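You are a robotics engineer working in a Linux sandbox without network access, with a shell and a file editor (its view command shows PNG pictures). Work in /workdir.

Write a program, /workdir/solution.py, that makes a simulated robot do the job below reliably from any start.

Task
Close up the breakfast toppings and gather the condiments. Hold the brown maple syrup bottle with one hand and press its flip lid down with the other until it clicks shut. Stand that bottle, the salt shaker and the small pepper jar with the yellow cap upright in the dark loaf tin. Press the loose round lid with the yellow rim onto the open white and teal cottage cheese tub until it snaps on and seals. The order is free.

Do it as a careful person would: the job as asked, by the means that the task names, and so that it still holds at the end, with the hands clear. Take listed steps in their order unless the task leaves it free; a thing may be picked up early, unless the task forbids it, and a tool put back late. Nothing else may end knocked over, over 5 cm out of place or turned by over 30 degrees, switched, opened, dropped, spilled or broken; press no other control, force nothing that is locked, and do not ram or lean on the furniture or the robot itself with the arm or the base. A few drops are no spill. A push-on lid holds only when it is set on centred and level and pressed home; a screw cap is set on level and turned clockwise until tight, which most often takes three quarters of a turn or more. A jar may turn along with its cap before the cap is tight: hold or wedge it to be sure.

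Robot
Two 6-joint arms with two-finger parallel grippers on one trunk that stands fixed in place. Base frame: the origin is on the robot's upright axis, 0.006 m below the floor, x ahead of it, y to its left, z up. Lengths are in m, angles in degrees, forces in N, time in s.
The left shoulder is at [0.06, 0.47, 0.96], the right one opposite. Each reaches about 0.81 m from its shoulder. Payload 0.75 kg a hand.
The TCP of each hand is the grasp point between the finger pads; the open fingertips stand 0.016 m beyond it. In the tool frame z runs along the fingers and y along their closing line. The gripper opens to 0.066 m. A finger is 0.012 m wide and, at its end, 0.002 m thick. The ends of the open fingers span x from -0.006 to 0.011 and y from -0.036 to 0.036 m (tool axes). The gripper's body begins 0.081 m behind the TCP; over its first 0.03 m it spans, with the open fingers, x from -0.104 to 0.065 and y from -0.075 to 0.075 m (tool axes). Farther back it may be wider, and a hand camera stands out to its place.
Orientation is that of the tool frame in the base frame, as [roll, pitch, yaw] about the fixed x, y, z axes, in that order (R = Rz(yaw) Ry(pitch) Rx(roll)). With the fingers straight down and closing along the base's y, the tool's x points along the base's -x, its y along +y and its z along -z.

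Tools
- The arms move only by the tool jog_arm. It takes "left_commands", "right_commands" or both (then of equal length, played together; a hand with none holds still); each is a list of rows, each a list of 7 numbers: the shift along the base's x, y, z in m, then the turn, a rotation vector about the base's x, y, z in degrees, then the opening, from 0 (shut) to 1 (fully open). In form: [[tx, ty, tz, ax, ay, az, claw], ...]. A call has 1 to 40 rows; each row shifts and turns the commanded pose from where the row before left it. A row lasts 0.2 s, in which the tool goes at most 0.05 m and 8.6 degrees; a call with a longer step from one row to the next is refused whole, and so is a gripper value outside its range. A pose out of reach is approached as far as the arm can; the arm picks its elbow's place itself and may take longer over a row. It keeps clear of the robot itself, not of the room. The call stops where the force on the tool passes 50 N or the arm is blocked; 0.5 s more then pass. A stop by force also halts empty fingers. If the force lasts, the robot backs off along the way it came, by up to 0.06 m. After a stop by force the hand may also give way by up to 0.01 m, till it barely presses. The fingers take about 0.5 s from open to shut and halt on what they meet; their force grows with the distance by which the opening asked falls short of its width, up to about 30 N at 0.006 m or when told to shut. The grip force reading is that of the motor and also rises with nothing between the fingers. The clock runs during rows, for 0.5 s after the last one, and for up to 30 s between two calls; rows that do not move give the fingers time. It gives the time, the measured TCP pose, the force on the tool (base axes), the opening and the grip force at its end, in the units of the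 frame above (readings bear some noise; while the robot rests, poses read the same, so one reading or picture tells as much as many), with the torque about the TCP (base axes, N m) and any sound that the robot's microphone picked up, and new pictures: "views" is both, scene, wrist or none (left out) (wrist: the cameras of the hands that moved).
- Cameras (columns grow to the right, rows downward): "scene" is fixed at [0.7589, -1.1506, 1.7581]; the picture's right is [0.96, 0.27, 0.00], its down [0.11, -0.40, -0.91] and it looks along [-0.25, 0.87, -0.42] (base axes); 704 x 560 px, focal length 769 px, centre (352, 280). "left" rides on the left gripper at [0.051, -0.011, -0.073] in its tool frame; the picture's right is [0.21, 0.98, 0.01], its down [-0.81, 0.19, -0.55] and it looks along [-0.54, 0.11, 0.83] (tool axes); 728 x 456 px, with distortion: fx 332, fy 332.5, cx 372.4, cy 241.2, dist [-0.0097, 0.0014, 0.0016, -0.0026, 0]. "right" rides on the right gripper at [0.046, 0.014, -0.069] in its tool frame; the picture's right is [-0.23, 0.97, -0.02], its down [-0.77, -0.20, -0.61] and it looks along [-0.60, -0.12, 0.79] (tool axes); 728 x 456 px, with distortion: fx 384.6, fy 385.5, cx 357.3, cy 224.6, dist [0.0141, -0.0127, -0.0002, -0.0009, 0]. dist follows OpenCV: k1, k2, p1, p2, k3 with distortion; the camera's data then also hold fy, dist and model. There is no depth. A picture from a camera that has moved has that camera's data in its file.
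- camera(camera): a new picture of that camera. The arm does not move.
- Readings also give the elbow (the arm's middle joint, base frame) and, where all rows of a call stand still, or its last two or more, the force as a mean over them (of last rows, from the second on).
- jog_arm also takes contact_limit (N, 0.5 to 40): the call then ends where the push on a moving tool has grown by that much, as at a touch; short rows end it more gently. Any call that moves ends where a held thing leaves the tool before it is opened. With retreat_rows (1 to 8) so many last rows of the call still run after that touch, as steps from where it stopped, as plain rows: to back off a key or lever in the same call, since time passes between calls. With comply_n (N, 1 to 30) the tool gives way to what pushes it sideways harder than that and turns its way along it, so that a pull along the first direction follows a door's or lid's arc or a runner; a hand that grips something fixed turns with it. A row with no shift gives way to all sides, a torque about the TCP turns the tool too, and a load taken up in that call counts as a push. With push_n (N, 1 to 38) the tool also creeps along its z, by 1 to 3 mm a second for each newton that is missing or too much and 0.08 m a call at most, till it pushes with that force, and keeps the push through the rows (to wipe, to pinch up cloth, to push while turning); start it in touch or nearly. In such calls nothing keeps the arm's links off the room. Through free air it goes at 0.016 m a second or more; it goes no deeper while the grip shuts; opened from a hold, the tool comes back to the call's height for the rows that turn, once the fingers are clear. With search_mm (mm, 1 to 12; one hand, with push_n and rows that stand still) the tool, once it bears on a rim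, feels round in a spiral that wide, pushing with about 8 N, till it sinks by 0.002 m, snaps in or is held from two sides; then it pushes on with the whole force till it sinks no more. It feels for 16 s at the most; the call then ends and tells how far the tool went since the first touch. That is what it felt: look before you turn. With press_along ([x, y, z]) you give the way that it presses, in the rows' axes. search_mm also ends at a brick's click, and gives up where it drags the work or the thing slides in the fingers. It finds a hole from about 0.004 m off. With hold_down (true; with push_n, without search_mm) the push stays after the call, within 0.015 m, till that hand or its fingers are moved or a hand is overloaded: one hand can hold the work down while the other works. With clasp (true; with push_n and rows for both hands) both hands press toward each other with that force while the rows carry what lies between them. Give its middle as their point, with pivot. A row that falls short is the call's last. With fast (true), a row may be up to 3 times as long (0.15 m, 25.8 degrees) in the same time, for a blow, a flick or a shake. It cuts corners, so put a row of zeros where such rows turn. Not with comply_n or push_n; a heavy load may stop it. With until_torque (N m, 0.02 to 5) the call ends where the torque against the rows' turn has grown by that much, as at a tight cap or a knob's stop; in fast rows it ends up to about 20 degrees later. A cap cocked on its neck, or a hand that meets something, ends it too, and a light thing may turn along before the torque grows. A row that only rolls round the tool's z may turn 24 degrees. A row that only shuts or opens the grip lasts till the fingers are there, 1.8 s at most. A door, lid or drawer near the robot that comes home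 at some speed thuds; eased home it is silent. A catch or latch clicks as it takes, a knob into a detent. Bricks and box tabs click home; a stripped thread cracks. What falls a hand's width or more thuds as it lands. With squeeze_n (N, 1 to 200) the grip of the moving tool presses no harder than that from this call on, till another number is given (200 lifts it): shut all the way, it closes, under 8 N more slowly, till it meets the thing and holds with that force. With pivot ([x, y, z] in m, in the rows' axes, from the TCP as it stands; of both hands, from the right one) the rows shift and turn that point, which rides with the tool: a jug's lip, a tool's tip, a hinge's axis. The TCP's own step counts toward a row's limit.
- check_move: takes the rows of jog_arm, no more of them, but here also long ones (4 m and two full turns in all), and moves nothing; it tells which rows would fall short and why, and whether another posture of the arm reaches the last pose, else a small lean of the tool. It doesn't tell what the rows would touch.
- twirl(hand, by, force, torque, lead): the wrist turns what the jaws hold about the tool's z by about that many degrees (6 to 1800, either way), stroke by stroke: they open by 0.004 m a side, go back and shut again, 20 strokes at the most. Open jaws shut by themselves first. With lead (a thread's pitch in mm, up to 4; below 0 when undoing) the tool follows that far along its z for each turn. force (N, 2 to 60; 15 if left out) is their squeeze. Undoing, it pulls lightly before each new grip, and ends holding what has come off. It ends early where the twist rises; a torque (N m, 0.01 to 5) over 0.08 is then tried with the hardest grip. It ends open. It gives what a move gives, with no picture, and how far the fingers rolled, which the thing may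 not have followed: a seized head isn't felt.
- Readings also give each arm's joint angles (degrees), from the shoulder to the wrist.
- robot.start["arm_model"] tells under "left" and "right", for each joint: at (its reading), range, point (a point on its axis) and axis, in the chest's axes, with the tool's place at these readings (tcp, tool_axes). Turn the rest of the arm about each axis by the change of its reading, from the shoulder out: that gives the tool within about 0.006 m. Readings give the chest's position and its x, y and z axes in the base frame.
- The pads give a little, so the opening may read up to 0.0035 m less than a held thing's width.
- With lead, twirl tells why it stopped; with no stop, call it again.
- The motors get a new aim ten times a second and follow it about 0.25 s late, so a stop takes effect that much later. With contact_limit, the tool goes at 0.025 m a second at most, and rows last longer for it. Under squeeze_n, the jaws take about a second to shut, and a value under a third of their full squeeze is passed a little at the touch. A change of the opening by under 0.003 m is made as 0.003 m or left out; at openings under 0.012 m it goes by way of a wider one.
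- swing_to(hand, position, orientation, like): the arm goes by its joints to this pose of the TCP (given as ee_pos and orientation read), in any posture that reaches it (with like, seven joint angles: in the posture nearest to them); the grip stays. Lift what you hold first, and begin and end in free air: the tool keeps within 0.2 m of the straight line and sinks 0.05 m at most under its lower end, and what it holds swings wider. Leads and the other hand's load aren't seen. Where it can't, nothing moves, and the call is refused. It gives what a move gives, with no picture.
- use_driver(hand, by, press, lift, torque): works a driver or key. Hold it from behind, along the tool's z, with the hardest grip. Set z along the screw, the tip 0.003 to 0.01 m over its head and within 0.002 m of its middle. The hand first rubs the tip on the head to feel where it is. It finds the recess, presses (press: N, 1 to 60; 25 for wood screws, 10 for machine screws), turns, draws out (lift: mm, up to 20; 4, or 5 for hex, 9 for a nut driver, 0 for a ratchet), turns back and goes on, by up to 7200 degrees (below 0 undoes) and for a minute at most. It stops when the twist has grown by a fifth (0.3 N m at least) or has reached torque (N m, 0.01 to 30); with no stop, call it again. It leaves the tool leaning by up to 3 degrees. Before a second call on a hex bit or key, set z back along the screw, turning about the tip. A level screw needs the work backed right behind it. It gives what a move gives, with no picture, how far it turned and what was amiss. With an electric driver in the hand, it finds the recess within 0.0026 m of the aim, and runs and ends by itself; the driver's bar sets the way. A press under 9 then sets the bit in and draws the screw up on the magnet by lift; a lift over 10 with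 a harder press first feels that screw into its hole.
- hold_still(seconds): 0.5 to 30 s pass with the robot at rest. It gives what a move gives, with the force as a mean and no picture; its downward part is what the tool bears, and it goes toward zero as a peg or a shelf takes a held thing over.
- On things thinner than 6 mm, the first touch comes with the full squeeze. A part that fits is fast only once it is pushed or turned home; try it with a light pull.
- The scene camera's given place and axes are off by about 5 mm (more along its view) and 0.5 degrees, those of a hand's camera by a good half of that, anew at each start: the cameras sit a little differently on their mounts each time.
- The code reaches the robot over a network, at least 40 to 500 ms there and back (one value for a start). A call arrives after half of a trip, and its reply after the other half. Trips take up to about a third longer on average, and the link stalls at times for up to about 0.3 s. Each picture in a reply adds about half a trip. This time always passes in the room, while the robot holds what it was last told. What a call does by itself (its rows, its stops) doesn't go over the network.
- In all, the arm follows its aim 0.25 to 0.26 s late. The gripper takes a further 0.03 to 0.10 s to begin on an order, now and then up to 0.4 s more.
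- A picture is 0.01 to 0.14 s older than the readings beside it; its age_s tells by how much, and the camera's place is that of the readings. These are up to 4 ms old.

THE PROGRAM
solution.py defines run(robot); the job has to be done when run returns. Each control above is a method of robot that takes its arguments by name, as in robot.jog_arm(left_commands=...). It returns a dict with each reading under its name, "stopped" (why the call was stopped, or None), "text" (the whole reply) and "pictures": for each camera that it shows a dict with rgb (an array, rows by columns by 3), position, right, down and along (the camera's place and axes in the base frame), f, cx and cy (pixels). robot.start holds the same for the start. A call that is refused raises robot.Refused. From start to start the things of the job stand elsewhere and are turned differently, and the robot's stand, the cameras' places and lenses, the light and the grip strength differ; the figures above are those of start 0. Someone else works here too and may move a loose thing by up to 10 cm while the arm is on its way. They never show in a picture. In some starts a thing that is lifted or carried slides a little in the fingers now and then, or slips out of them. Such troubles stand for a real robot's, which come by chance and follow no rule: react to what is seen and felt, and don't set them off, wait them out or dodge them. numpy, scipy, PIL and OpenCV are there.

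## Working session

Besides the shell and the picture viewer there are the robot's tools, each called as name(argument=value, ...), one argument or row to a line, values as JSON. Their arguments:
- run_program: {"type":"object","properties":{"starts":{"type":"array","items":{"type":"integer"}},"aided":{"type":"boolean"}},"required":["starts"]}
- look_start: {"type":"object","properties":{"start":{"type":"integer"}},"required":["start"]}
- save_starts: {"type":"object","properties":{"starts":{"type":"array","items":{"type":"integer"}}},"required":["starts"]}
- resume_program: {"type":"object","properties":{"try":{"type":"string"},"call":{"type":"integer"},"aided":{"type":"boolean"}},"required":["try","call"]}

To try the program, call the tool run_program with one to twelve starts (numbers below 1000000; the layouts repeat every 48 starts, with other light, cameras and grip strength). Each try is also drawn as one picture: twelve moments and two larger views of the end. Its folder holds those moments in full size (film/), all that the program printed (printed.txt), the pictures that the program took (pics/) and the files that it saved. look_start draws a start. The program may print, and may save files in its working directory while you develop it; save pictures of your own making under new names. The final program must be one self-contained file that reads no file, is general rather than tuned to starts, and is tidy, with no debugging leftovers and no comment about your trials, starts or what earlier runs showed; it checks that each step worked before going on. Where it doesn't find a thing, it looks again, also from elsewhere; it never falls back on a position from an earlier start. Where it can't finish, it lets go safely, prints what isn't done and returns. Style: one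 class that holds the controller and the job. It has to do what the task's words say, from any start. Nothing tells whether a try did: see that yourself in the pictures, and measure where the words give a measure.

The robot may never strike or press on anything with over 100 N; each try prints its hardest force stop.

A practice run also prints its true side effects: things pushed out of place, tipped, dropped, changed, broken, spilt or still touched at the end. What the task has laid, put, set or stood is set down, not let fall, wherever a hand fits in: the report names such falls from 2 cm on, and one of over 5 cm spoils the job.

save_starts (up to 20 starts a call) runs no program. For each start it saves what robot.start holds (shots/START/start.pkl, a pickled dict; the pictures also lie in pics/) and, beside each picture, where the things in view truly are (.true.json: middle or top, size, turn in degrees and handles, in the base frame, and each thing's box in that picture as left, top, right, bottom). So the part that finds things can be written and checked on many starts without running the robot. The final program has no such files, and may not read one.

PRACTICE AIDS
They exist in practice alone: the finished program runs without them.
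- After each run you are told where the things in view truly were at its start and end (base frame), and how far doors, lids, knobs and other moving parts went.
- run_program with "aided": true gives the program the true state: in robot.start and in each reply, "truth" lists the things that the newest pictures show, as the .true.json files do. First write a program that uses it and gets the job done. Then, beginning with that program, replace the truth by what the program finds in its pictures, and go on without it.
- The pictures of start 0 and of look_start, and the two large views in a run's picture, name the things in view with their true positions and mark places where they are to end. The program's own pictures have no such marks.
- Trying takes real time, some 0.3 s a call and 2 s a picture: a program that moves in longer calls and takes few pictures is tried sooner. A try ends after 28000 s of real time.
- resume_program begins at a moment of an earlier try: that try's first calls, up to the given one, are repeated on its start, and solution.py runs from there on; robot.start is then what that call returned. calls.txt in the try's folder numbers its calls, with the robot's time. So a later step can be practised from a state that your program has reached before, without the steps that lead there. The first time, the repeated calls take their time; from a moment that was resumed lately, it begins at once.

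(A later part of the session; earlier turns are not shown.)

```bash
cd /workdir/dev; cat parts/60_carry.py parts/90_job.py
```

```text
#CONSTANTS

# Where things are gripped: the height, the width there, the leans of the tool, and the sides from which
# it may come. On the bottle's cap the fingers keep clear of the flip lid's hinge and thumb tab.
GRIPS = {"jar": ((0.072, 0.046, range(0, 76, 15), range(0, 360, 20)),),
         "salt": ((0.068, 0.037, range(0, 76, 15), range(0, 360, 20)),),
         "bottle": ((0.1, 0.0495, range(50, 81, 10), (0, 180)),
                    (0.169, 0.04, range(0, 76, 15), (*range(54, 127, 18), *range(225, 316, 18))))}
PAD = 0.009
#FUNCTIONS

def grip_pose(thing, grip, back=0.0, rise=0.0):
    """The tool's pose for a grip on a thing, drawn back along itself or raised."""
    axes = thing.axes @ tool_axes(grip.side, grip.lean, grip.roll)
    point = thing.position + grip.height * thing.size[2] * thing.axes[:, 2]
    return point + rise * UP - (PAD + back) * axes[:, 2], axes


def stand_off(thing, grip):
    """How far the tool has to be drawn back for the fingers to be clear of a thing."""
    length, _, height = SIZES[thing.name]
    return 0.025 + min((height - grip.height) / max(np.cos(grip.lean), 0.1), length / max(np.sin(grip.lean), 0.1))


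def pair_cost(pick, place):
    """The cost of two like grips and of the wrist's swing between them, which must not go the long way round."""
    swing = np.abs(pick.path[0] - place.path[0])
    return pick.cost + place.cost + (swing[3] / (130 * DEG))**4 if swing[5] < 160 * DEG else np.inf

#INIT
        self.put_back = None
        self.failed_grips = []
#BODY

    # ---------------------------------------------------------------- carrying things

    def lift_height(self, thing):
        return SIZES["tin"][2] * thing.size[2] + 0.02 if self.in_tin(thing) else 0.03

    def in_tin(self, thing):
        return self.support(thing.name, middle(thing)) == self.counter + TIN_FLOOR

    def grip_cost(self, grip):
        thing, hand = grip.thing, grip.hand
        with self.supposing(thing.name, thing):
            near = self.crowding(hand, grip.path, grip.width + 0.018, touch=[thing.name]).max()
            if thing.flap:
                near = max(near, 2 * self.crowding(hand, grip.path[1:2], grip.width, touch=[thing.name], scale=0.004)[0])
        if grip.lift[0]:
            shift = grip_pose(thing, grip, *grip.lift)[0] - grip_pose(thing, grip)[0]
            near = max(near, self.standing_cost(moved(thing, 0.8 * shift))) + 10 * grip.lift[0]
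        failures = self.failed_grips.count((thing.name, hand, grip.lean, grip.roll))
        return strain(grip.path).max() + 0.3 * (grip.lean / (45 * DEG) - 0.7)**2 + near + 0.3 * failures**2

    def grips(self, thing, wanted=None):
        """The usable grips on a thing as it stands. Grips that hold it alike have the same key."""
        found, lift = {}, self.lift_height(thing)
        for hand, (height, width, leans, sides), roll in product(HANDS, GRIPS[thing.name], (0, 180)):
            for lean, side in product(leans, sides):
                key = (hand, height, lean, roll, side * (thing.name == "bottle"))
                if wanted is not None and key not in wanted:
                    continue
                grip = SimpleNamespace(hand=hand, height=height, width=width * thing.size[0], thing=thing,
                                       side=side * DEG, lean=lean * DEG, roll=roll * DEG)
                for back in (0, 0.03, 0.06):
                    grip.lift = (back, lift - back * np.cos(grip.lean))
                    offsets = (grip.lift, (0, 0), (stand_off(thing, grip) / 2, 0), (stand_off(thing, grip), 0))
                    grip.path = self.trace(hand, (grip_pose(thing, grip, *offset) for offset in offsets))
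                    if grip.path is not None or lean < 45:
                        break
                grip.cost = np.inf if grip.path is None else self.grip_cost(grip)
                if grip.cost < (found[key].cost if key in found else 7):
                    found[key] = grip
        return found

    def standing_cost(self, thing):
        """A cost for how near a thing would stand to others."""
        points = skin(thing)
        gap = min(distance_to(other, points).min() for other in self.things.values() if other.name != thing.name)
        return squeeze(gap, 0.006 if self.in_tin(thing) else 0.015)

    def free_stands(self, thing, yaws):
        """Poses between the arms in which a thing may be stood for a while, with their costs."""
        along = np.cross(UP, self.inward)
        spots = [(self.edge + depth) * self.inward + side * along + self.counter * UP
                 for depth, side in product((0.055, 0.1, 0.145), np.arange(-0.25, 0.26, 0.05))]
        spots = [(8 * max(np.linalg.norm(spot - SHOULDER[hand][0]) - 0.5 for hand in HANDS), spot) for spot in spots
                 if min(on_map(layer, spot) for layer in self.clutter_gaps.values()) > 0.05]
        spots += [(4, np.array([PLATFORM_FRONT - 0.06, y, PLATFORM_TOP])) for y in (-0.06, 0.06)]
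        stands = [(cost, changed(thing, position=spot, axes=rot_z(yaw))) for (cost, spot), yaw in product(spots, yaws)]
        stands = [(cost + 3 * self.standing_cost(stand), stand) for cost, stand in stands if not self.in_tin(stand)]
        return sorted((option for option in stands if option[0] < 6), key=first)

    def best_carry(self, picks, goals):
        """The cheapest pair of like grips on a thing where it is and at one of its goals."""
        best = (np.inf, None, None)
        for cost, goal in sorted(goals, key=first):
            wanted = {key for key, pick in picks.items() if cost + pick.cost + 0.3 < best[0]}
            for key, place in self.grips(goal, wanted).items():
                best = min(best, (cost + pair_cost(picks[key], place), picks[key], place), key=first)
        return best

    def plan_carry(self, name, goals):
        """Grips that take a thing to a goal, or else to a stand from which it can go on."""
        thing = self.things[name]
        picks = self.grips(thing)
        best = self.best_carry(picks, goals)
        if best[0] > 6:
            places = {}
            for cost, goal in sorted(goals, key=first)[:24]:
                for key, place in self.grips(goal).items():
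                    places[key] = min(places.get(key, np.inf), cost + place.cost)
            floor = 3 + min(places.values(), default=np.inf) + min((pick.cost for pick in picks.values()), default=np.inf)
            for cost, stand in self.free_stands(thing, np.arange(8 if name == "bottle" else 1) * 45 * DEG)[:40]:
                if floor + cost + 1 < best[0]:
                    grips = self.grips(stand)
                    onward = min((grip.cost + places.get(key, np.inf) for key, grip in grips.items()), default=np.inf)
                    for key in grips.keys() & picks.keys():
                        total = 3 + cost + pair_cost(picks[key], grips[key]) + onward
                        best = min(best, (total, picks[key], grips[key]), key=first)
        require(best[1], f"no grip takes the {name} to its place")
        return best

    def confirm(self, name, hand):
        """Check from close by that nothing was moved, and give the thing as this hand's camera sees it."""
        thing, views = self.things[name], self.take_pictures([hand], scene=True)
        require(not self.notice(views), "something was moved")
        seen = self.fit_resting(thing, [view for view in views if view.camera == hand])
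        shift = seen.position - thing.position
        require(seen.sight < 0.4 or seen.fit > 0.4 * thing.usual and np.linalg.norm(shift) < 0.015,
                f"the {name} is not where it was")
        self.things[name] = moved(thing, np.clip(2 * seen.sight - 0.6, 0, 1) * shift)
        return self.things[name]

    def grasp(self, grip):
        hand, name = grip.hand, grip.thing.name
        self.park(OTHER[hand])
        self.opening[hand] = OPENING
        self.go(hand, grip.path[-1])
        thing = self.confirm(name, hand)
        self.opening[hand] = min(grip.width + 0.02, OPENING)
        self.line(hand, *grip_pose(thing, grip, stand_off(thing, grip) - 0.01), tolerance=0.002)
        self.line(hand, *grip_pose(thing, grip), step=0.01, tolerance=0.0012)
        width = self.set_fingers(hand, 0)
        require(abs(width - grip.width) < 0.009, f"the fingers missed the {name}")

    def release(self, hand, back):
        """Open the fingers, as wide as there is room, and draw them back."""
        self.load[hand], least = None, min(self.reading[hand + "_width"] + 0.018, OPENING)
        narrow, wide = self.crowding(hand, [self.posture(hand)] * 2, [least, OPENING])
        self.set_fingers(hand, OPENING if wide < min(narrow, 2) else least)
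        position, axes = self.pose(hand)
        self.line(hand, position - back * axes[:, 2], step=0.01)

    def check_load(self, hand):
        """Measure how the carried thing sits in the fingers, in case it has slid."""
        views = self.take_pictures([hand], scene=True)
        load, (position, axes), pads = self.load[hand], self.pose(hand), np.array([0, 0, PAD])
        require(self.reading[hand + "_width"] > 0.002, f"the {load.name} slipped out")
        require(not self.notice(views), "something was moved")
        views = [changed(view, position=(view.position - position) @ axes, axes=axes.T @ view.axes) for view in views]

        def slide(fit):
            return np.linalg.norm(skin(fit) - skin(load), axis=1).max()

        fits = (self.refine(moved(load, 0, rot_y(turn), pads), views, (0.005, 0.001, 0.005), (0.01, 0.08, 0.01),
                            np.geomspace(0.003, 0.0006, 14), pivot=pads) for turn in (0, 0, -0.35, 0.35))
        best = max(fits, key=lambda fit: fit.fit - 2 * slide(fit))
        if best.fit > max(0.5 * load.usual, self.judge(load, views).fit + 0.05) and slide(best) > 0.005:
            self.load[hand] = best

    def set_down(self, place):
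        """Stand the carried thing upright where a grip has it, and see that it stays there."""
        hand, goal = place.hand, place.thing
        self.go(hand, place.path[0])
        self.check_load(hand)
        axes, load = grip_pose(goal, place)[1], self.load[hand]
        axes = rotation(righting(axes @ load.axes[:, 2])) @ axes
        position = goal.position - axes @ load.position
        above = position + self.lift_height(goal) * UP
        if self.trace(hand, [(above, axes)]) is not None:
            self.line(hand, above, axes, tolerance=0.003)
        self.line(hand, position + 0.012 * UP, axes, step=0.012, tolerance=0.002)
        self.line(hand, position - 0.003 * UP, axes, step=0.004)
        self.things[goal.name] = goal
        self.release(hand, stand_off(goal, place))
        self.placed.add(goal.name)
        self.locate(goal.name, hand)

    def pick_up(self, pick):
        self.grasp(pick)
        self.placed.discard(pick.thing.name)
        thing = self.things.pop(pick.thing.name)
        self.load[pick.hand] = in_tool(thing, self.pose(pick.hand))
        return thing

    def carry(self, name, goals):
        """Take a thing one stage towards the best of its goals."""
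        _, pick, place = self.plan_carry(name, goals)
        self.failed_grips.append((name, pick.hand, pick.lean, pick.roll))
        thing = self.pick_up(pick)
        self.put_back = partial(self.set_down, pick)
        self.line(pick.hand, *grip_pose(thing, pick, *pick.lift), step=0.008)
        self.set_down(place)
        self.failed_grips.pop()

    def plan_righting(self, thing):
        """A grip on a fallen thing, and the stages in which it is tipped up over its foot."""
        side, (height, width, _, _) = bearing(-thing.axes[2]), GRIPS[thing.name][-1]
        pivot = thing.position + thing.size[0] * SIZES[thing.name][1] * thing.axes @ heading(side)
        ways = []
        for swing, x, y in product(range(-180, 181, 45), *[(0, -0.03, 0.03)] * 2):
            stages = [moved(thing, part * np.array([x, y, 0]), rot_z(part**1.5 * swing * DEG) @ rotation(part * righting(thing.axes[:, 2])), pivot)
                      for part in np.linspace(0, 1, 10)]
            ground = self.support(thing.name, stages[-1].position + 0.035 * heading(np.arange(6.0)))
            if np.ptp(ground) == 0:
                stages[-1].position[2] = ground[0]
                ways.append((max(map(self.standing_cost, stages[5:])) + abs(swing) / 120 + 300 * height * np.hypot(x, y), stages))
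        best = (np.inf, None, None)
        for (cost, stages), hand, lean, roll in product(sorted(ways, key=first), HANDS, range(30, 106, 15), (0, 180)):
            if cost < best[0]:
                grip = SimpleNamespace(hand=hand, height=height, width=width * thing.size[0], thing=thing, side=side, lean=lean * DEG, roll=roll * DEG)
                back = stand_off(thing, grip)
                poses = [grip_pose(thing, grip, back), *(grip_pose(stage, grip) for stage in stages), grip_pose(stages[-1], grip, back), grip_pose(stages[-1], grip, rise=self.lift_height(stages[-1]))]
                cost += self.steps_cost(hand, [(*pose, grip.width + 0.012) for pose in poses], [thing.name])
                if cost < best[0]:
                    best = (cost, changed(grip, path=self.trace(hand, poses)[::-1]), stages)
        require(best[0] < 30, f"the {thing.name} cannot be stood up")
        return best

    def stand_up(self, name):
        _, grip, stages = self.plan_righting(self.things[name])
        self.pick_up(grip)
        self.put_back = None
        for stage in stages[1:]:
            self.line(grip.hand, *grip_pose(stage, grip, rise=0.003), step=0.008)
        self.set_down(changed(grip, thing=stages[-1]))

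    def slots(self, name):
        """Poses of a thing in the tin, with costs that allow for the things that are still to come."""
        tin, places = self.things["tin"], np.linspace(0.072, -0.072, 13)
        away = tin.position - SHOULDER[nearer_hand(tin.position)][0]
        axes = tin.axes if away @ tin.axes[:, 0] > 0 else tin.axes @ rot_z(np.pi)
        others = [self.things[other] for other in GRIPS if other != name]
        taken = [(other.position - tin.position) @ axes[:, 0] / tin.size[0] for other in others if self.in_tin(other)]
        later = [other.name for other in others if not self.in_tin(other)]

        def slot(name, x, y, yaw):
            return changed(self.things[name], position=tin.position + axes @ (tin.size * [x, y, TIN_FLOOR]),
                           axes=axes @ rot_z(yaw * DEG))

        @cache
        def reach(name, x):
            grips = (self.grips(slot(name, x, 0, yaw)) for yaw in ((90, 270) if name == "bottle" else [0]))
            return min((grip.cost for own in grips for grip in own.values()), default=12)

        def outlook(x, rest):
            cost = 2 * squeeze(np.diff(sorted([x, *taken, *rest])).min() - 0.047, 0.006) if rest else 0
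            if cost > 4:
                return np.inf
            return cost + sum(reach(other, place) + (place > x) * (1 if other == "bottle" else 12)
                              for other, place in zip(later, rest))

        slots = []
        for x in places:
            own = min(outlook(x, rest) for rest in permutations(places, len(later)))
            for y, yaw in product([0], range(0, 360, 20)) if name == "bottle" else product((-0.01, 0, 0.01), [0]):
                cost = self.standing_cost(slot(name, x, y, yaw))
                if cost < 2 and own < np.inf:
                    slots.append((own + 2 * cost, slot(name, x, y, yaw)))
        slots.sort(key=first)
        return [(cost - slots[0][0], pose) for cost, pose in slots[:60]]
#CONSTANTS

TASKS = {"salt": "stand the salt shaker in the tin", "jar": "stand the pepper jar in the tin",
         "bottle": "shut the syrup bottle and stand it in the tin", "lid": "seal the tub with its lid"}
#INIT
        self.placed = set()
#BODY

    # ---------------------------------------------------------------- the job

    def take_stock(self):
        """Calibrate the arms and find the counter and all things, looking again where that is needed."""
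        self.views = [self.make_view(*item) for item in self.robot.start["pictures"].items()]
        self.raise_hands()
        self.survey(0)
        if abs(bearing(self.inward)) > 15 * DEG:
            self.survey(bearing(self.inward))
        self.find_things()
        for turn in (20, -20):
            if min(map(fit_of, self.things.values())) < 0.3:
                self.survey(0.5 * bearing(self.inward) + turn * DEG)
                self.find_things()
        for name, thing in self.things.items():
            require(thing.fit > 0.25, f"the {name} is not to be seen")
        self.map_obstacles()
        for hand in HANDS:
            if sum(a.camera == b.camera == hand for a, b, _, _ in self.ties) < 6:
                foot = np.r_[SHOULDER[hand][0][:2], self.counter]
                self.views += self.look_at(foot + (self.edge + 0.1 - foot @ self.inward) * self.inward, 0.3, 7, hand)
                self.calibrate_anew()
                self.things = {name: self.fit_resting(changed(thing, position=np.r_[thing.position[:2], self.counter]), self.views)
                               for name, thing in self.things.items()}

    def attempt(self, step, *arguments):
        """Take a step, and tell whether it went through."""
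        try:
            step(*arguments)
        except (RuntimeError, self.robot.Refused) as trouble:
            print("Trouble:", trouble)
            return False
        return True

    def let_go(self, hand):
        """Get a hand empty and clear after a step has gone wrong."""
        self.relax(hand)
        if self.load[hand] and self.put_back and self.set_fingers(hand, 0) > 0.002:
            self.attempt(self.put_back)
        if self.load[hand]:
            thing = carried(self.load[hand], self.pose(hand))
            drop = (skin(thing)[:, 2].min() - self.support(thing.name, middle(thing))) * UP
            if self.set_fingers(hand, 0) > 0.002:
                path = self.straight_path(hand, self.posture(hand), self.pose(hand)[0] - drop, step=0.005)
                self.follow({hand: path or []}, contact_limit=30)
            self.things[thing.name] = changed(thing, axes=rotation(righting(thing.axes[:, 2])) @ thing.axes,
                                              position=np.r_[middle(thing)[:2], self.support(thing.name, middle(thing))])
            self.load[hand] = None
        near = self.crowding(hand, [self.posture(hand)], self.opening[hand])[0] > 1
        if (near or self.opening[hand] == 0) and self.reading[hand + "_width"] > 0.002:
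            self.release(hand, 0.05)
        elif near:
            position, axes = self.pose(hand)
            self.line(hand, position - 0.05 * axes[:, 2], step=0.01)

    def next_step(self, name):
        """What brings a thing nearer to where the job wants it; None when it is there."""
        thing = self.things[name]
        if name == "lid":
            return None if name in self.placed else self.seal_tub if thing.position[2] > self.counter + 0.07 else self.lay_lid
        if tilt(thing) > 0.2:
            return partial(self.stand_up, name)
        if thing.flap:
            return self.shut_bottle
        return None if name in self.placed and self.in_tin(thing) else partial(self.carry, name, self.slots(name))

    def work_on(self, name):
        troubles = 0
        for _ in range(24):
            step = partial(self.locate, max(self.doubts)) if self.doubts else self.next_step(name)
            if step is None or troubles == 4:
                return
            if not self.attempt(step):
                troubles += 1
                self.doubts.add(name)
                for hand in sorted(HANDS, key=lambda hand: self.reading[hand + "_width"]):
                    self.attempt(self.let_go, hand)

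    def review(self):
        """Look into the tin once more, and doubt what does not stand there as it was put."""
        views = self.look_at(middle(self.things["tin"]), 0.28, 3)
        self.notice(views)
        for name in GRIPS:
            if name in self.placed and self.fit_resting(self.things[name], views).fit < 0.5 * self.things[name].usual:
                self.doubts.add(name)

    def do(self):
        undone = list(TASKS)
        if self.attempt(self.take_stock):
            for _ in range(3):
                for name in undone:
                    self.work_on(name)
                self.attempt(self.review)
                undone = [name for name in TASKS if name in self.doubts or self.next_step(name)]
                if not undone:
                    break
            for hand in HANDS:
                self.attempt(self.park, hand)
        print("Not done: " + "; ".join(TASKS[name] for name in undone) if undone else "All done.")
```

```bash
cd /workdir/dev; cat parts/70_flap.py parts/80_lid.py
```

```text
#CONSTANTS

# The way of the fingertips that swings the flip lid over, behind and above its hinge, and the distances
# from the hinge at which they then press.
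SWEEP = ((0.058, 0.045), (0.058, -0.004), (0.036, 0.002), (0.018, 0.018), (0.0, 0.028), (-0.016, 0.026),
         (-0.026, 0.02), (-0.032, 0.016))
LEVERS = (0.029, 0.035, 0.04)
#FUNCTIONS

def by_hinge(bottle, behind, above):
    return bottle.position + bottle.axes @ (HINGE * bottle.size[2] + [0, behind * bottle.size[2], above])


def sweep_poses(bottle, stance):
    axes = bottle.axes @ stance
    return [(by_hinge(bottle, *point) - FINGERTIP * axes[:, 2], axes) for point in SWEEP]


def pressing_pose(bottle, stance, lever):
    """The tool's pose with the lowest corner of its fingertips just over the flip lid."""
    axes = bottle.axes @ stance
    return by_hinge(bottle, -lever, 0.012) - axes @ [0.009 if axes[2, 0] < 0 else -0.005, 0, FINGERTIP], axes

#BODY

    # ---------------------------------------------------------------- the bottle's flip lid

    def plan_shutting(self, bottle):
        """The cheapest grip on the bottle's body with a stance in which the other hand shuts its lid."""
        height, _, leans, sides = GRIPS["bottle"][0]
        holds = self.grips(bottle, set(product(HANDS, [height], leans, (0, 180), sides)))
        holds = sorted(holds.values(), key=lambda grip: grip.cost)
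        hands, best = {OTHER[grip.hand] for grip in holds}, (np.inf, None, None)
        for hand, turn, lean, roll in product(sorted(hands), range(-45, 46, 15), (35, 45, 55, 65), (0, 180)):
            stance = tool_axes((turn - 90) * DEG, lean * DEG, roll * DEG)
            ramp = np.arctan2(-stance[1, 2], -stance[2, 2]) - roll / 15 * DEG
            path = self.trace(hand, sweep_poses(bottle, stance)) if ramp > bottle.flap - 112 * DEG else None
            if path is None:
                continue
            for hold in holds:
                cost = hold.cost + strain(path).max() + (turn / 45)**2 + (lean / 50)**4
                if hold.hand != hand and cost < best[0]:
                    other = self.arm_balls(hold.hand, hold.path[1], hold.width)
                    with self.supposing("bottle", bottle):
                        cost += self.crowding(hand, path, 0, touch=["bottle", "flap"], other=other).max()
                    best = min(best, (cost, hold, stance), key=first)
        return best

    def push(self, hand, force, towards=None, rest=3):
        """Bear down with the fingertips, at rest or on a level way."""
        path = [] if towards is None else self.straight_path(
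            hand, self.posture(hand), np.r_[towards[:2], self.pose(hand)[0][2]], step=0.008)
        self.crept.add(hand)
        self.follow({hand: path or []}, rest, push_n=force, press_along=[0, 0, -1])

    def press(self, hand, sound):
        """Press down ever harder until a sound is heard, and tell whether it was.

        The arm relaxes before it rises, so that the fingertips drag nothing along.
        """
        for force in (12, 22, 30, 35):
            self.push(hand, force, rest=18)
            if sound in self.heard:
                break
        self.push(hand, 12, rest=12)
        self.push(hand, 1, rest=18)
        self.rise(hand, 0.04, tolerance=0.008)
        return sound in self.heard

    def shut_bottle(self):
        """Hold the bottle where both hands reach it, swing its lid over and press it until it clicks."""
        bottle = self.things["bottle"]
        cost, hold, stance = self.plan_shutting(bottle)
        if cost > 4:
            goals, least = [], cost - 2
            for own, stand in self.free_stands(bottle, np.arange(-40, 221, 20) * DEG):
                if own < least:
                    goals.append((own + self.plan_shutting(stand)[0], stand))
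                    least = min(least, goals[-1][0])
            if least < cost - 2:
                self.carry("bottle", [(2 * own, stand) for own, stand in goals if own < min(least + 2, cost - 2)])
                return
        require(hold, "the bottle cannot be reached with both hands")
        self.grasp(hold)
        hand, bottle = OTHER[hold.hand], self.things["bottle"]
        self.opening[hand] = 0
        self.go(hand, self.trace(hand, sweep_poses(bottle, stance))[0])
        for position, axes in sweep_poses(bottle, stance)[1:-1]:
            self.line(hand, position, axes, step=0.006)
        for lever in LEVERS:
            self.line(hand, *pressing_pose(bottle, stance, lever), step=0.006, tolerance=0.003)
            if self.press(hand, "click"):
                self.things["bottle"] = changed(bottle, flap=0)
                break
        self.park(hand)
        self.release(hold.hand, stand_off(bottle, hold))
        require(self.things["bottle"].flap == 0, "the flip lid did not click")
#CONSTANTS

# The lid is too wide for the fingers. It is brought to stand out over an edge, and is pinched there with
# the lower finger BITE deep under it.
OVERHANG, BITE = {"counter": 0.024, "platform": 0.03}, 0.018

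# The fingers' opening for shoving the lid. It can wedge between them, so they keep room to open further.
FORK = 0.059
#FUNCTIONS

def lid_radius(lid):
    return lid.size[0] * SIZES["lid"][0]


def fork_reach(lid, roll):
    """How far behind the lid's middle the spread fingertips are when they touch its rim."""
    return np.sqrt(lid_radius(lid)**2 - FORK**2 / 4) + 0.0048 + 0.0025 * np.cos(roll)


def shoving_steps(contact, back, way, axes, opening):
    """Steps that set the fingertips down on the side `back` of a point and lead them some way beyond it."""
    start, end = contact + 0.012 * back, contact - way * back
    return [(tip - FINGERTIP * axes[:, 2], axes, opening)
            for tip in (start + 0.07 * UP, start + 0.02 * UP, *np.linspace(start, end, 4) + 0.002 * UP)]


def sliding_steps(lid, back, way, lean, roll):
    contact = lid.position + fork_reach(lid, roll) * back
    return shoving_steps(contact, back, way, tool_axes(bearing(back), lean, roll), FORK)


def clasping_steps(lid, fork, yaw):
    """Steps for both hands: the `fork` spreads its fingers behind the lid, on the side `yaw`, and the
    other hand brings its lower fingertip up against it."""
    back, axes = heading(yaw), tool_axes(yaw, 40 * DEG, 90 * DEG * SIDE[fork])
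    contact = lid.position - lid_radius(lid) * back + OPENING / 2 * np.sign(axes[2, 1]) * axes[:, 1]
    return {fork: sliding_steps(lid, back, 0.002, -18 * DEG, 0.0),
            OTHER[fork]: shoving_steps(contact, -back, 0.001, axes, OPENING)}


def lower_tip_step(tip, axes, opening):
    """The tool's position, axes and opening that put the lower fingertip at a point."""
    return tip - FINGERTIP * axes[:, 2] + opening / 2 * np.sign(axes[2, 1]) * axes[:, 1], axes, opening


def tilt_step(lid, far_edge, yaw, lean, roll, tilt, slack):
    """The step that has the lid's near edge between the fingers while it is tilted about its far edge."""
    radius, _, height = lid.size[0] * np.array(SIZES["lid"])
    axes, slant = tool_axes(yaw, lean * DEG, roll), (90 - lean - tilt) * DEG
    edge = far_edge + 2 * radius * (np.sin(tilt * DEG) * UP - np.cos(tilt * DEG) * heading(yaw))
    return lower_tip_step(edge + BITE * axes[:, 2], axes, min((height + BITE * np.sin(slant)) / np.cos(slant) + slack, OPENING))


def pinch_steps(lid, yaw, lean, roll):
    """Steps that reach under the lid's overhanging edge, tilt it up and pinch it."""
    far_edge = lid.position + lid_radius(lid) * heading(yaw)
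    position, axes, opening = tilt_step(lid, far_edge - 0.005 * heading(yaw), yaw, lean, roll, 0, 0.012)
    steps = [(position - back * axes[:, 2], axes, opening) for back in (0.06, 0.03, 0)]
    return steps + [tilt_step(lid, far_edge, yaw, min(lean + tilt / 2, 45), roll, tilt, -0.002)
                    for tilt in (0, 10, 20, 30, 40, 45)]


def laying_steps(lid, tub, yaw, roll):
    """Steps that hook the lid over the tub's far rim, lower it and draw the finger out from under it."""
    radius, ahead, top = lid_radius(lid), heading(yaw), tub_top(tub)
    far_edge = top + (radius + 0.004) * ahead - 0.005 * UP
    steps = [tilt_step(lid, far_edge + shift, yaw, 70, roll, tilt, slack) for shift, tilt, slack in (
        (0.04 * UP, 30, 0), (0, 30, 0), (-0.003 * ahead, 24, 0.002), (-0.003 * ahead, 16, 0.004), (-0.002 * ahead, 10, 0.008))]
    return steps + [lower_tip_step(top + (inset - radius) * ahead + rise * UP, tool_axes(yaw, lean * DEG, roll), 0.09 - lean / 1000)
                    for lean, inset, rise in ((64, 0.012, 0.005), (60, 0.003, 0.004), (52, -0.002, 0.003),
                                              (42, -0.006, 0.002), (38, -0.02, 0.002))]

#BODY

    # ---------------------------------------------------------------- the tub's lid

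    def steps_cost(self, hand, steps, touch, scale=0.008):
        path = self.trace(hand, (step[:2] for step in steps))
        if path is None:
            return np.inf
        return strain(path).max() + self.crowding(hand, path, [step[2] for step in steps], touch=touch, scale=scale).max()

    def take_steps(self, hand, steps, tolerance=None):
        for position, axes, self.opening[hand] in steps:
            self.line(hand, position, axes, 0.008, tolerance)

    def cheapest(self, options, touch):
        """The best of some options, each made of a cost of its own, a hand and its steps."""
        best = (np.inf, None, None)
        for cost, hand, steps in sorted(options, key=first):
            if cost < best[0]:
                best = min(best, (cost + self.steps_cost(hand, steps, touch), hand, steps), key=first)
        return best

    def touch_lid(self, spots, way):
        """Lead the shut fingertips to the lid and on by some way. A spot is a cost, a point and a side."""
        lid, options = self.things["lid"], []
        for (cost, point, side), hand, lean, turn, roll in product(spots, HANDS, range(0, 61, 10), (-30, 0, 30), (-90, 0, 90)):
            axes = tool_axes(bearing(point - SHOULDER[hand][0]) + turn * DEG, lean * DEG, roll * DEG)
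            contact, balls = point + 0.04 * side - FINGERTIP * axes[:, 2], self.hand_balls(hand, 0)
            for _ in range(4):
                contact = contact - (distance_to(lid, contact + balls[:, :3] @ axes.T) - balls[:, 3]).min() * side
            above = (0.05 + OPENING / 2 * abs(axes[2, 1])) * UP
            stops = contact + np.array([0.012 * side + above, 0.012 * side, -way * side])
            cost += (lean / 35)**2 + abs(turn) / 200 + abs(roll) / 600 + (axes[:2, 2] @ side[:2] / 0.35)**4
            options.append((cost, hand, [(stop, axes, 0.0) for stop in stops]))
        _, hand, steps = self.cheapest(options, ["lid", "tub"])
        steps = self.hover("lid", hand, steps)
        self.set_fingers(hand, 0)
        self.take_steps(hand, steps[:1], 0.002)
        self.take_steps(hand, steps[1:], None if side[2] else 0.003)
        return hand

    def hover(self, name, hand, steps):
        """Go to the first of some steps on a thing, and give the others as they fit it from there."""
        require(hand, f"the {name} is out of reach")
        thing = self.things[name]
        self.park(OTHER[hand])
        self.opening[hand] = 0 if self.load[hand] else OPENING
        self.go(hand, self.trace(hand, [steps[0][:2]])[0])
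        shift = self.confirm(name, hand).position - thing.position
        return [(position + shift, axes, opening) for position, axes, opening in steps[1:]]

    def plan_slide(self, lid, shift):
        back, way = -unit(shift), np.linalg.norm(shift)
        options = [((lean / 45)**2, hand, sliding_steps(lid, back, way, lean * DEG, roll))
                   for hand, lean, roll in product(HANDS, range(-30, 41, 10), (0, np.pi))]
        return self.cheapest(options, ["counter", "lid"])

    def sliding_cost(self, lid, shift):
        points = skin(lid) + np.linspace(0.15, 1, 8)[:, None, None] * shift
        gap = min(distance_to(other, points).min() for other in self.things.values() if other.name != "lid")
        cost = squeeze(gap) + 3 * (on_map(self.clutter_gaps[0.04], points) < 0).any()
        return 2 + cost + self.plan_slide(lid, shift)[0] if cost < 6 else np.inf

    def touch_down(self, hand, steps):
        self.take_steps(hand, steps[:1], 0.003)
        self.take_steps(hand, steps[1:2])
        self.push(hand, 1, rest=6)

    def slide_lid(self, goal):
        """Shove the lid over the counter with both fingertips."""
        shift = goal.position - self.things["lid"].position
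        _, hand, steps = self.plan_slide(self.things["lid"], shift)
        steps = self.hover("lid", hand, steps)
        self.touch_down(hand, steps)
        self.push(hand, 1, steps[-1][0] - 0.004 * unit(shift))
        self.push(hand, 1, steps[-1][0] - 0.002 * unit(shift))
        self.set_fingers(hand, OPENING)
        self.line(hand, self.pose(hand)[0] + 0.05 * UP - 0.018 * unit(shift))
        self.things["lid"] = goal
        self.locate("lid", hand)

    def plan_laying(self, lid, hand, roll):
        options = (laying_steps(lid, self.things["tub"], yaw * DEG, roll) for yaw in range(-120, 121, 10))
        return min(((self.steps_cost(hand, steps, ["tub"]), steps) for steps in options), key=first)

    def edge_spots(self, lid):
        """Where at the counter's edge the lid lies or can be slid to, with the costs of that."""
        excess = self.edge + lid_radius(lid) - lid.position @ self.inward - OVERHANG["counter"]
        ready = -0.005 < excess < 0.012
        spots = [(0, lid)] if ready else []
        for aside in 0.03 * np.arange(-7, 8):
            if aside or not ready:
                shift = excess * self.inward + aside * np.cross(UP, self.inward)
                spots.append((6 * abs(aside) + self.sliding_cost(lid, shift), moved(lid, shift)))
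        return spots

    def plan_pinch(self, lid):
        """By which hand, where at an edge and how the lid is best pinched."""
        if not self.over_counter(lid.position):
            top, yaw, spots = "platform", np.pi, [(0, lid)]
        else:
            top, yaw, spots = "counter", bearing(self.inward), self.edge_spots(lid)
        best = (np.inf, None, None, None)
        with self.supposing("lid", None):
            for hand, roll in product(HANDS, (-90 * DEG, 90 * DEG)):
                laying = self.plan_laying(lid, hand, -roll if lid.upturned else roll)[0]
                for (cost, spot), turn, lean in product(spots, (0, -15, 15), (45, 38, 31, 25)):
                    cost += laying + abs(turn) / 30 + ((45 - lean) / 12)**2
                    if cost < best[0]:
                        stance = (yaw + turn * DEG, lean, roll)
                        cost += self.steps_cost(hand, pinch_steps(spot, *stance), [top])
                        best = min(best, (cost, hand, spot, stance), key=first)
        return best

    def clasp_cost(self, lid):
        """The cost of both hands clasping the lid at a place, and the best bearing for it."""
        fork, touch = nearer_hand(self.things["tub"].position), ["counter", "platform", "lid"]
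        touch += ["tub"] if lid.position[2] > self.counter + 0.07 else []
        options = []
        for swing in range(30, 101, 10):
            yaw = bearing(SHOULDER[fork][0] - lid.position) - SIDE[fork] * swing * DEG
            costs = (self.steps_cost(hand, steps[::2], touch) for hand, steps in clasping_steps(lid, fork, yaw).items())
            options.append(((swing / 60 - 1)**2 + sum(costs), yaw))
        return min(options)

    def plan_clasp(self, lid):
        """Where the lid is to lie for both hands to reach it, and from which bearing they do."""
        best = (*self.clasp_cost(lid), lid)
        for way, angle in product((0.04, 0.08, 0.12, 0.17, 0.23, 0.3), range(0, 360, 15)):
            shift = way * heading(angle * DEG)
            if 10 * way + 2 < best[0] and self.over_counter(lid.position + shift, 0.05):
                cost, yaw = self.clasp_cost(moved(lid, shift))
                if 10 * way + cost < best[0]:
                    cost += 10 * way + self.sliding_cost(lid, shift)
                    best = min(best, (cost, yaw, moved(lid, shift)), key=first)
        return best

    def plan_unclasp(self, lid):
        """Where the clasped lid is to go: on the tub, or else to the platform's edge to be pinched there."""
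        goal = changed(lid, position=tub_top(self.things["tub"]) - 0.004 * UP)
        best = (*self.clasp_cost(goal), goal)
        for y in np.linspace(-0.12, 0.12, 7):
            x = PLATFORM_FRONT + OVERHANG["platform"] - lid_radius(lid)
            goal = changed(lid, position=np.array([x, y, PLATFORM_TOP]))
            cost, yaw = self.clasp_cost(goal)
            best = min(best, (3 + cost + self.plan_pinch(goal)[0], yaw, goal), key=first)
        return best

    def clasped_at(self, fork):
        """Where the lid is against the spread fingertips, and on which side they are."""
        position, axes = self.pose(fork)
        yaw = bearing(np.cross(axes[:, 1], UP))
        return position + FINGERTIP * axes[:, 2] - fork_reach(self.things["lid"], 0.0) * heading(yaw) - 0.001 * UP, yaw

    def step_clasp(self, fork, holds, goal, yaw):
        """Move the clasped lid a little. `holds` are the hands' poses round it.

        Their distance is left as the pushing finger has made it: a harder clasp would buckle the soft arms.
        """
        pusher, (centre, old_yaw) = OTHER[fork], self.clasped_at(fork)
        position, axes = self.pose(pusher)
        give = np.array([(position - centre) @ heading(old_yaw) - holds[pusher][0][0], 0,
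                         (self.reading[pusher + "_width"] - OPENING) / 2 * abs(axes[2, 1])])
        paths = {hand: self.straight_path(hand, self.posture(hand), goal + rot_z(yaw) @ (place + give * (hand == pusher)),
                                          rot_z(yaw) @ stance, step=1) for hand, (place, stance) in holds.items()}
        require(all(paths.values()) and self.follow(paths, rest=1), "the clasp was stopped")
        self.things["lid"] = changed(self.things["lid"], position=goal)

    def lead_clasp(self, fork, holds, corners):
        """Lead the clasped lid round some corners, each a place, a bearing and the length of the steps to it."""
        for goal, yaw, step in corners:
            here, there = np.r_[self.clasped_at(fork)], np.r_[goal, yaw]
            for stage in np.linspace(here, there, 2 + int(np.linalg.norm((there - here) * [1, 1, 1, 0.15]) / step))[1:]:
                self.step_clasp(fork, holds, stage[:3], stage[3])

    def clasp_lid(self, yaw, goal, goal_yaw):
        """Clasp the lid lightly between the fingertips of both hands and set it down level at its goal."""
        fork = nearer_hand(self.things["tub"].position)
        for hand, steps in clasping_steps(self.things["lid"], fork, yaw).items():
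            self.opening[hand] = OPENING
            self.go(hand, self.trace(hand, [steps[0][:2]])[0])
        for hand, steps in clasping_steps(self.confirm("lid", fork), fork, yaw).items():
            self.touch_down(hand, steps[1:])
            self.push(hand, 1, steps[-1][0])
        start, above, back = self.clasped_at(fork)[0], goal.position + 0.028 * UP, rot_z(-yaw)
        holds = {hand: (back @ (self.pose(hand)[0] - start), back @ self.pose(hand)[1]) for hand in HANDS}
        lead, lifted = partial(self.lead_clasp, fork, holds), (np.r_[start[:2], above[2]], yaw, 0.012)
        self.set_fingers(OTHER[fork], 0.02, rest=12, squeeze_n=2.5)
        arrived = (self.attempt(lead, [(start + 0.01 * UP, yaw, 0.003), lifted, (above, goal_yaw, 0.01)])
                   and self.attempt(self.confirm, "lid", fork))
        self.attempt(lead, [(goal.position, goal_yaw, 0.004)] if arrived else [lifted, (start, yaw, 0.008)])
        self.heard = ""
        self.opening = dict.fromkeys(HANDS, OPENING)
        self.follow(dict.fromkeys(HANDS, []), rest=3, squeeze_n=200)
        for hand, side in ((OTHER[fork], -0.03), (fork, 0.03)):
            self.line(hand, self.pose(hand)[0] + side * heading(self.clasped_at(fork)[1]) + 0.01 * UP, step=0.006)
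        require(arrived, "the clasped lid did not get to its goal")
        self.things["lid"] = goal
        self.locate("lid")

    def lay_lid(self):
        """Bring the lid a stage nearer to lying on the tub, with one hand where there is room for that."""
        lid = self.things["lid"]
        cost, hand, spot, stance = self.plan_pinch(lid)
        lay = partial(self.pinch_lid, hand, stance)
        if cost > 7 and not lid.upturned and self.over_counter(lid.position):
            (taking, yaw, start), (leaving, goal_yaw, goal) = self.plan_clasp(lid), self.plan_unclasp(lid)
            if taking + leaving < 2 * cost - 4:
                cost, spot, lay = max(taking, leaving), start, partial(self.clasp_lid, yaw, goal, goal_yaw)
        require(cost < 20, "there is no room to take the lid")
        if spot is lid:
            lay()
        else:
            self.slide_lid(spot)

    def pinch_lid(self, hand, stance):
        """Pinch the lid where it overhangs the edge, and lay it on the tub."""
        steps = self.hover("lid", hand, pinch_steps(self.things["lid"], *stance))
        self.take_steps(hand, steps[:2], 0.0015)
        self.take_steps(hand, steps[2:])
        require(self.set_fingers(hand, 0) > 0.002, "the fingers missed the lid")
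        lid = self.things.pop("lid")
        radius, upper = lid_radius(lid), np.sign(self.pose(hand)[1][2, 1]) * (-1 if lid.upturned else 1)
        self.load[hand] = changed(lid, axes=rotation([-upper * 80 * DEG, 0, 0]), position=np.array([0, -0.012 * upper, radius - 0.006]))
        self.put_back = partial(self.lower_lid, hand, -stance[2] if lid.upturned else stance[2])
        self.rise(hand, 0.03)
        self.put_back()

    def lower_lid(self, hand, roll):
        """Carry the pinched lid to the tub and let it down on the rim."""
        lid = self.load[hand]
        steps = self.hover("tub", hand, self.plan_laying(lid, hand, roll)[1])
        self.take_steps(hand, [(*steps[0][:2], 0.0)], 0.0015)
        self.load[hand], self.heard = None, ""
        self.things["lid"] = changed(lid, position=tub_top(self.things["tub"]) - 0.004 * UP, axes=np.eye(3), upturned=False)
        self.take_steps(hand, steps[1:], 0.002)

    def inspect_lid(self):
        """Measure how the lid lies on the tub."""
        lid = self.things["lid"]
        views = self.look_at(lid.position, 0.2, 3)
        lid = self.search_near(lid, views, 0.03)
        lid = self.refine(lid, [view for view in views if view.camera in HANDS], [0.003] * 3, (0.08, 0.08, 0), np.geomspace(0.004, 0.0007, 16))
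        require(lid.fit > 0.7 * lid.usual, "the lid is not on the tub")
        self.things["lid"] = lid
        return lid

    def seal_tub(self):
        """Nudge the lid until it has dropped over the rim, press it home, and see that it is level."""
        lid, tub = self.inspect_lid(), self.things["tub"]
        if tilt(lid) > 2.5 * DEG:
            radius, low_side = lid_radius(lid), bearing(lid.axes[:, 2])
            spots = []
            for swing in np.arange(-75, 76, 25) * DEG:
                side = heading(low_side + swing)
                spots.append((2 * swing**2, lid.position + radius * side - (radius * side @ lid.axes[:, 2] + 0.002) * UP, side))
            hand = self.touch_lid(spots, np.clip((lid.position - tub.position) @ heading(low_side), 0.003, 0.008) + 0.002)
            position = self.pose(hand)[0]
            self.line(hand, position + 0.012 * heading(bearing(position - lid.position)))
            self.rise(hand, 0.04)
        elif "snap" in self.heard:
            self.placed.add("lid")
        else:
            require(self.press(self.touch_lid([(0, middle(lid), UP)], 0.003), "snap"), "the lid did not snap on")
```

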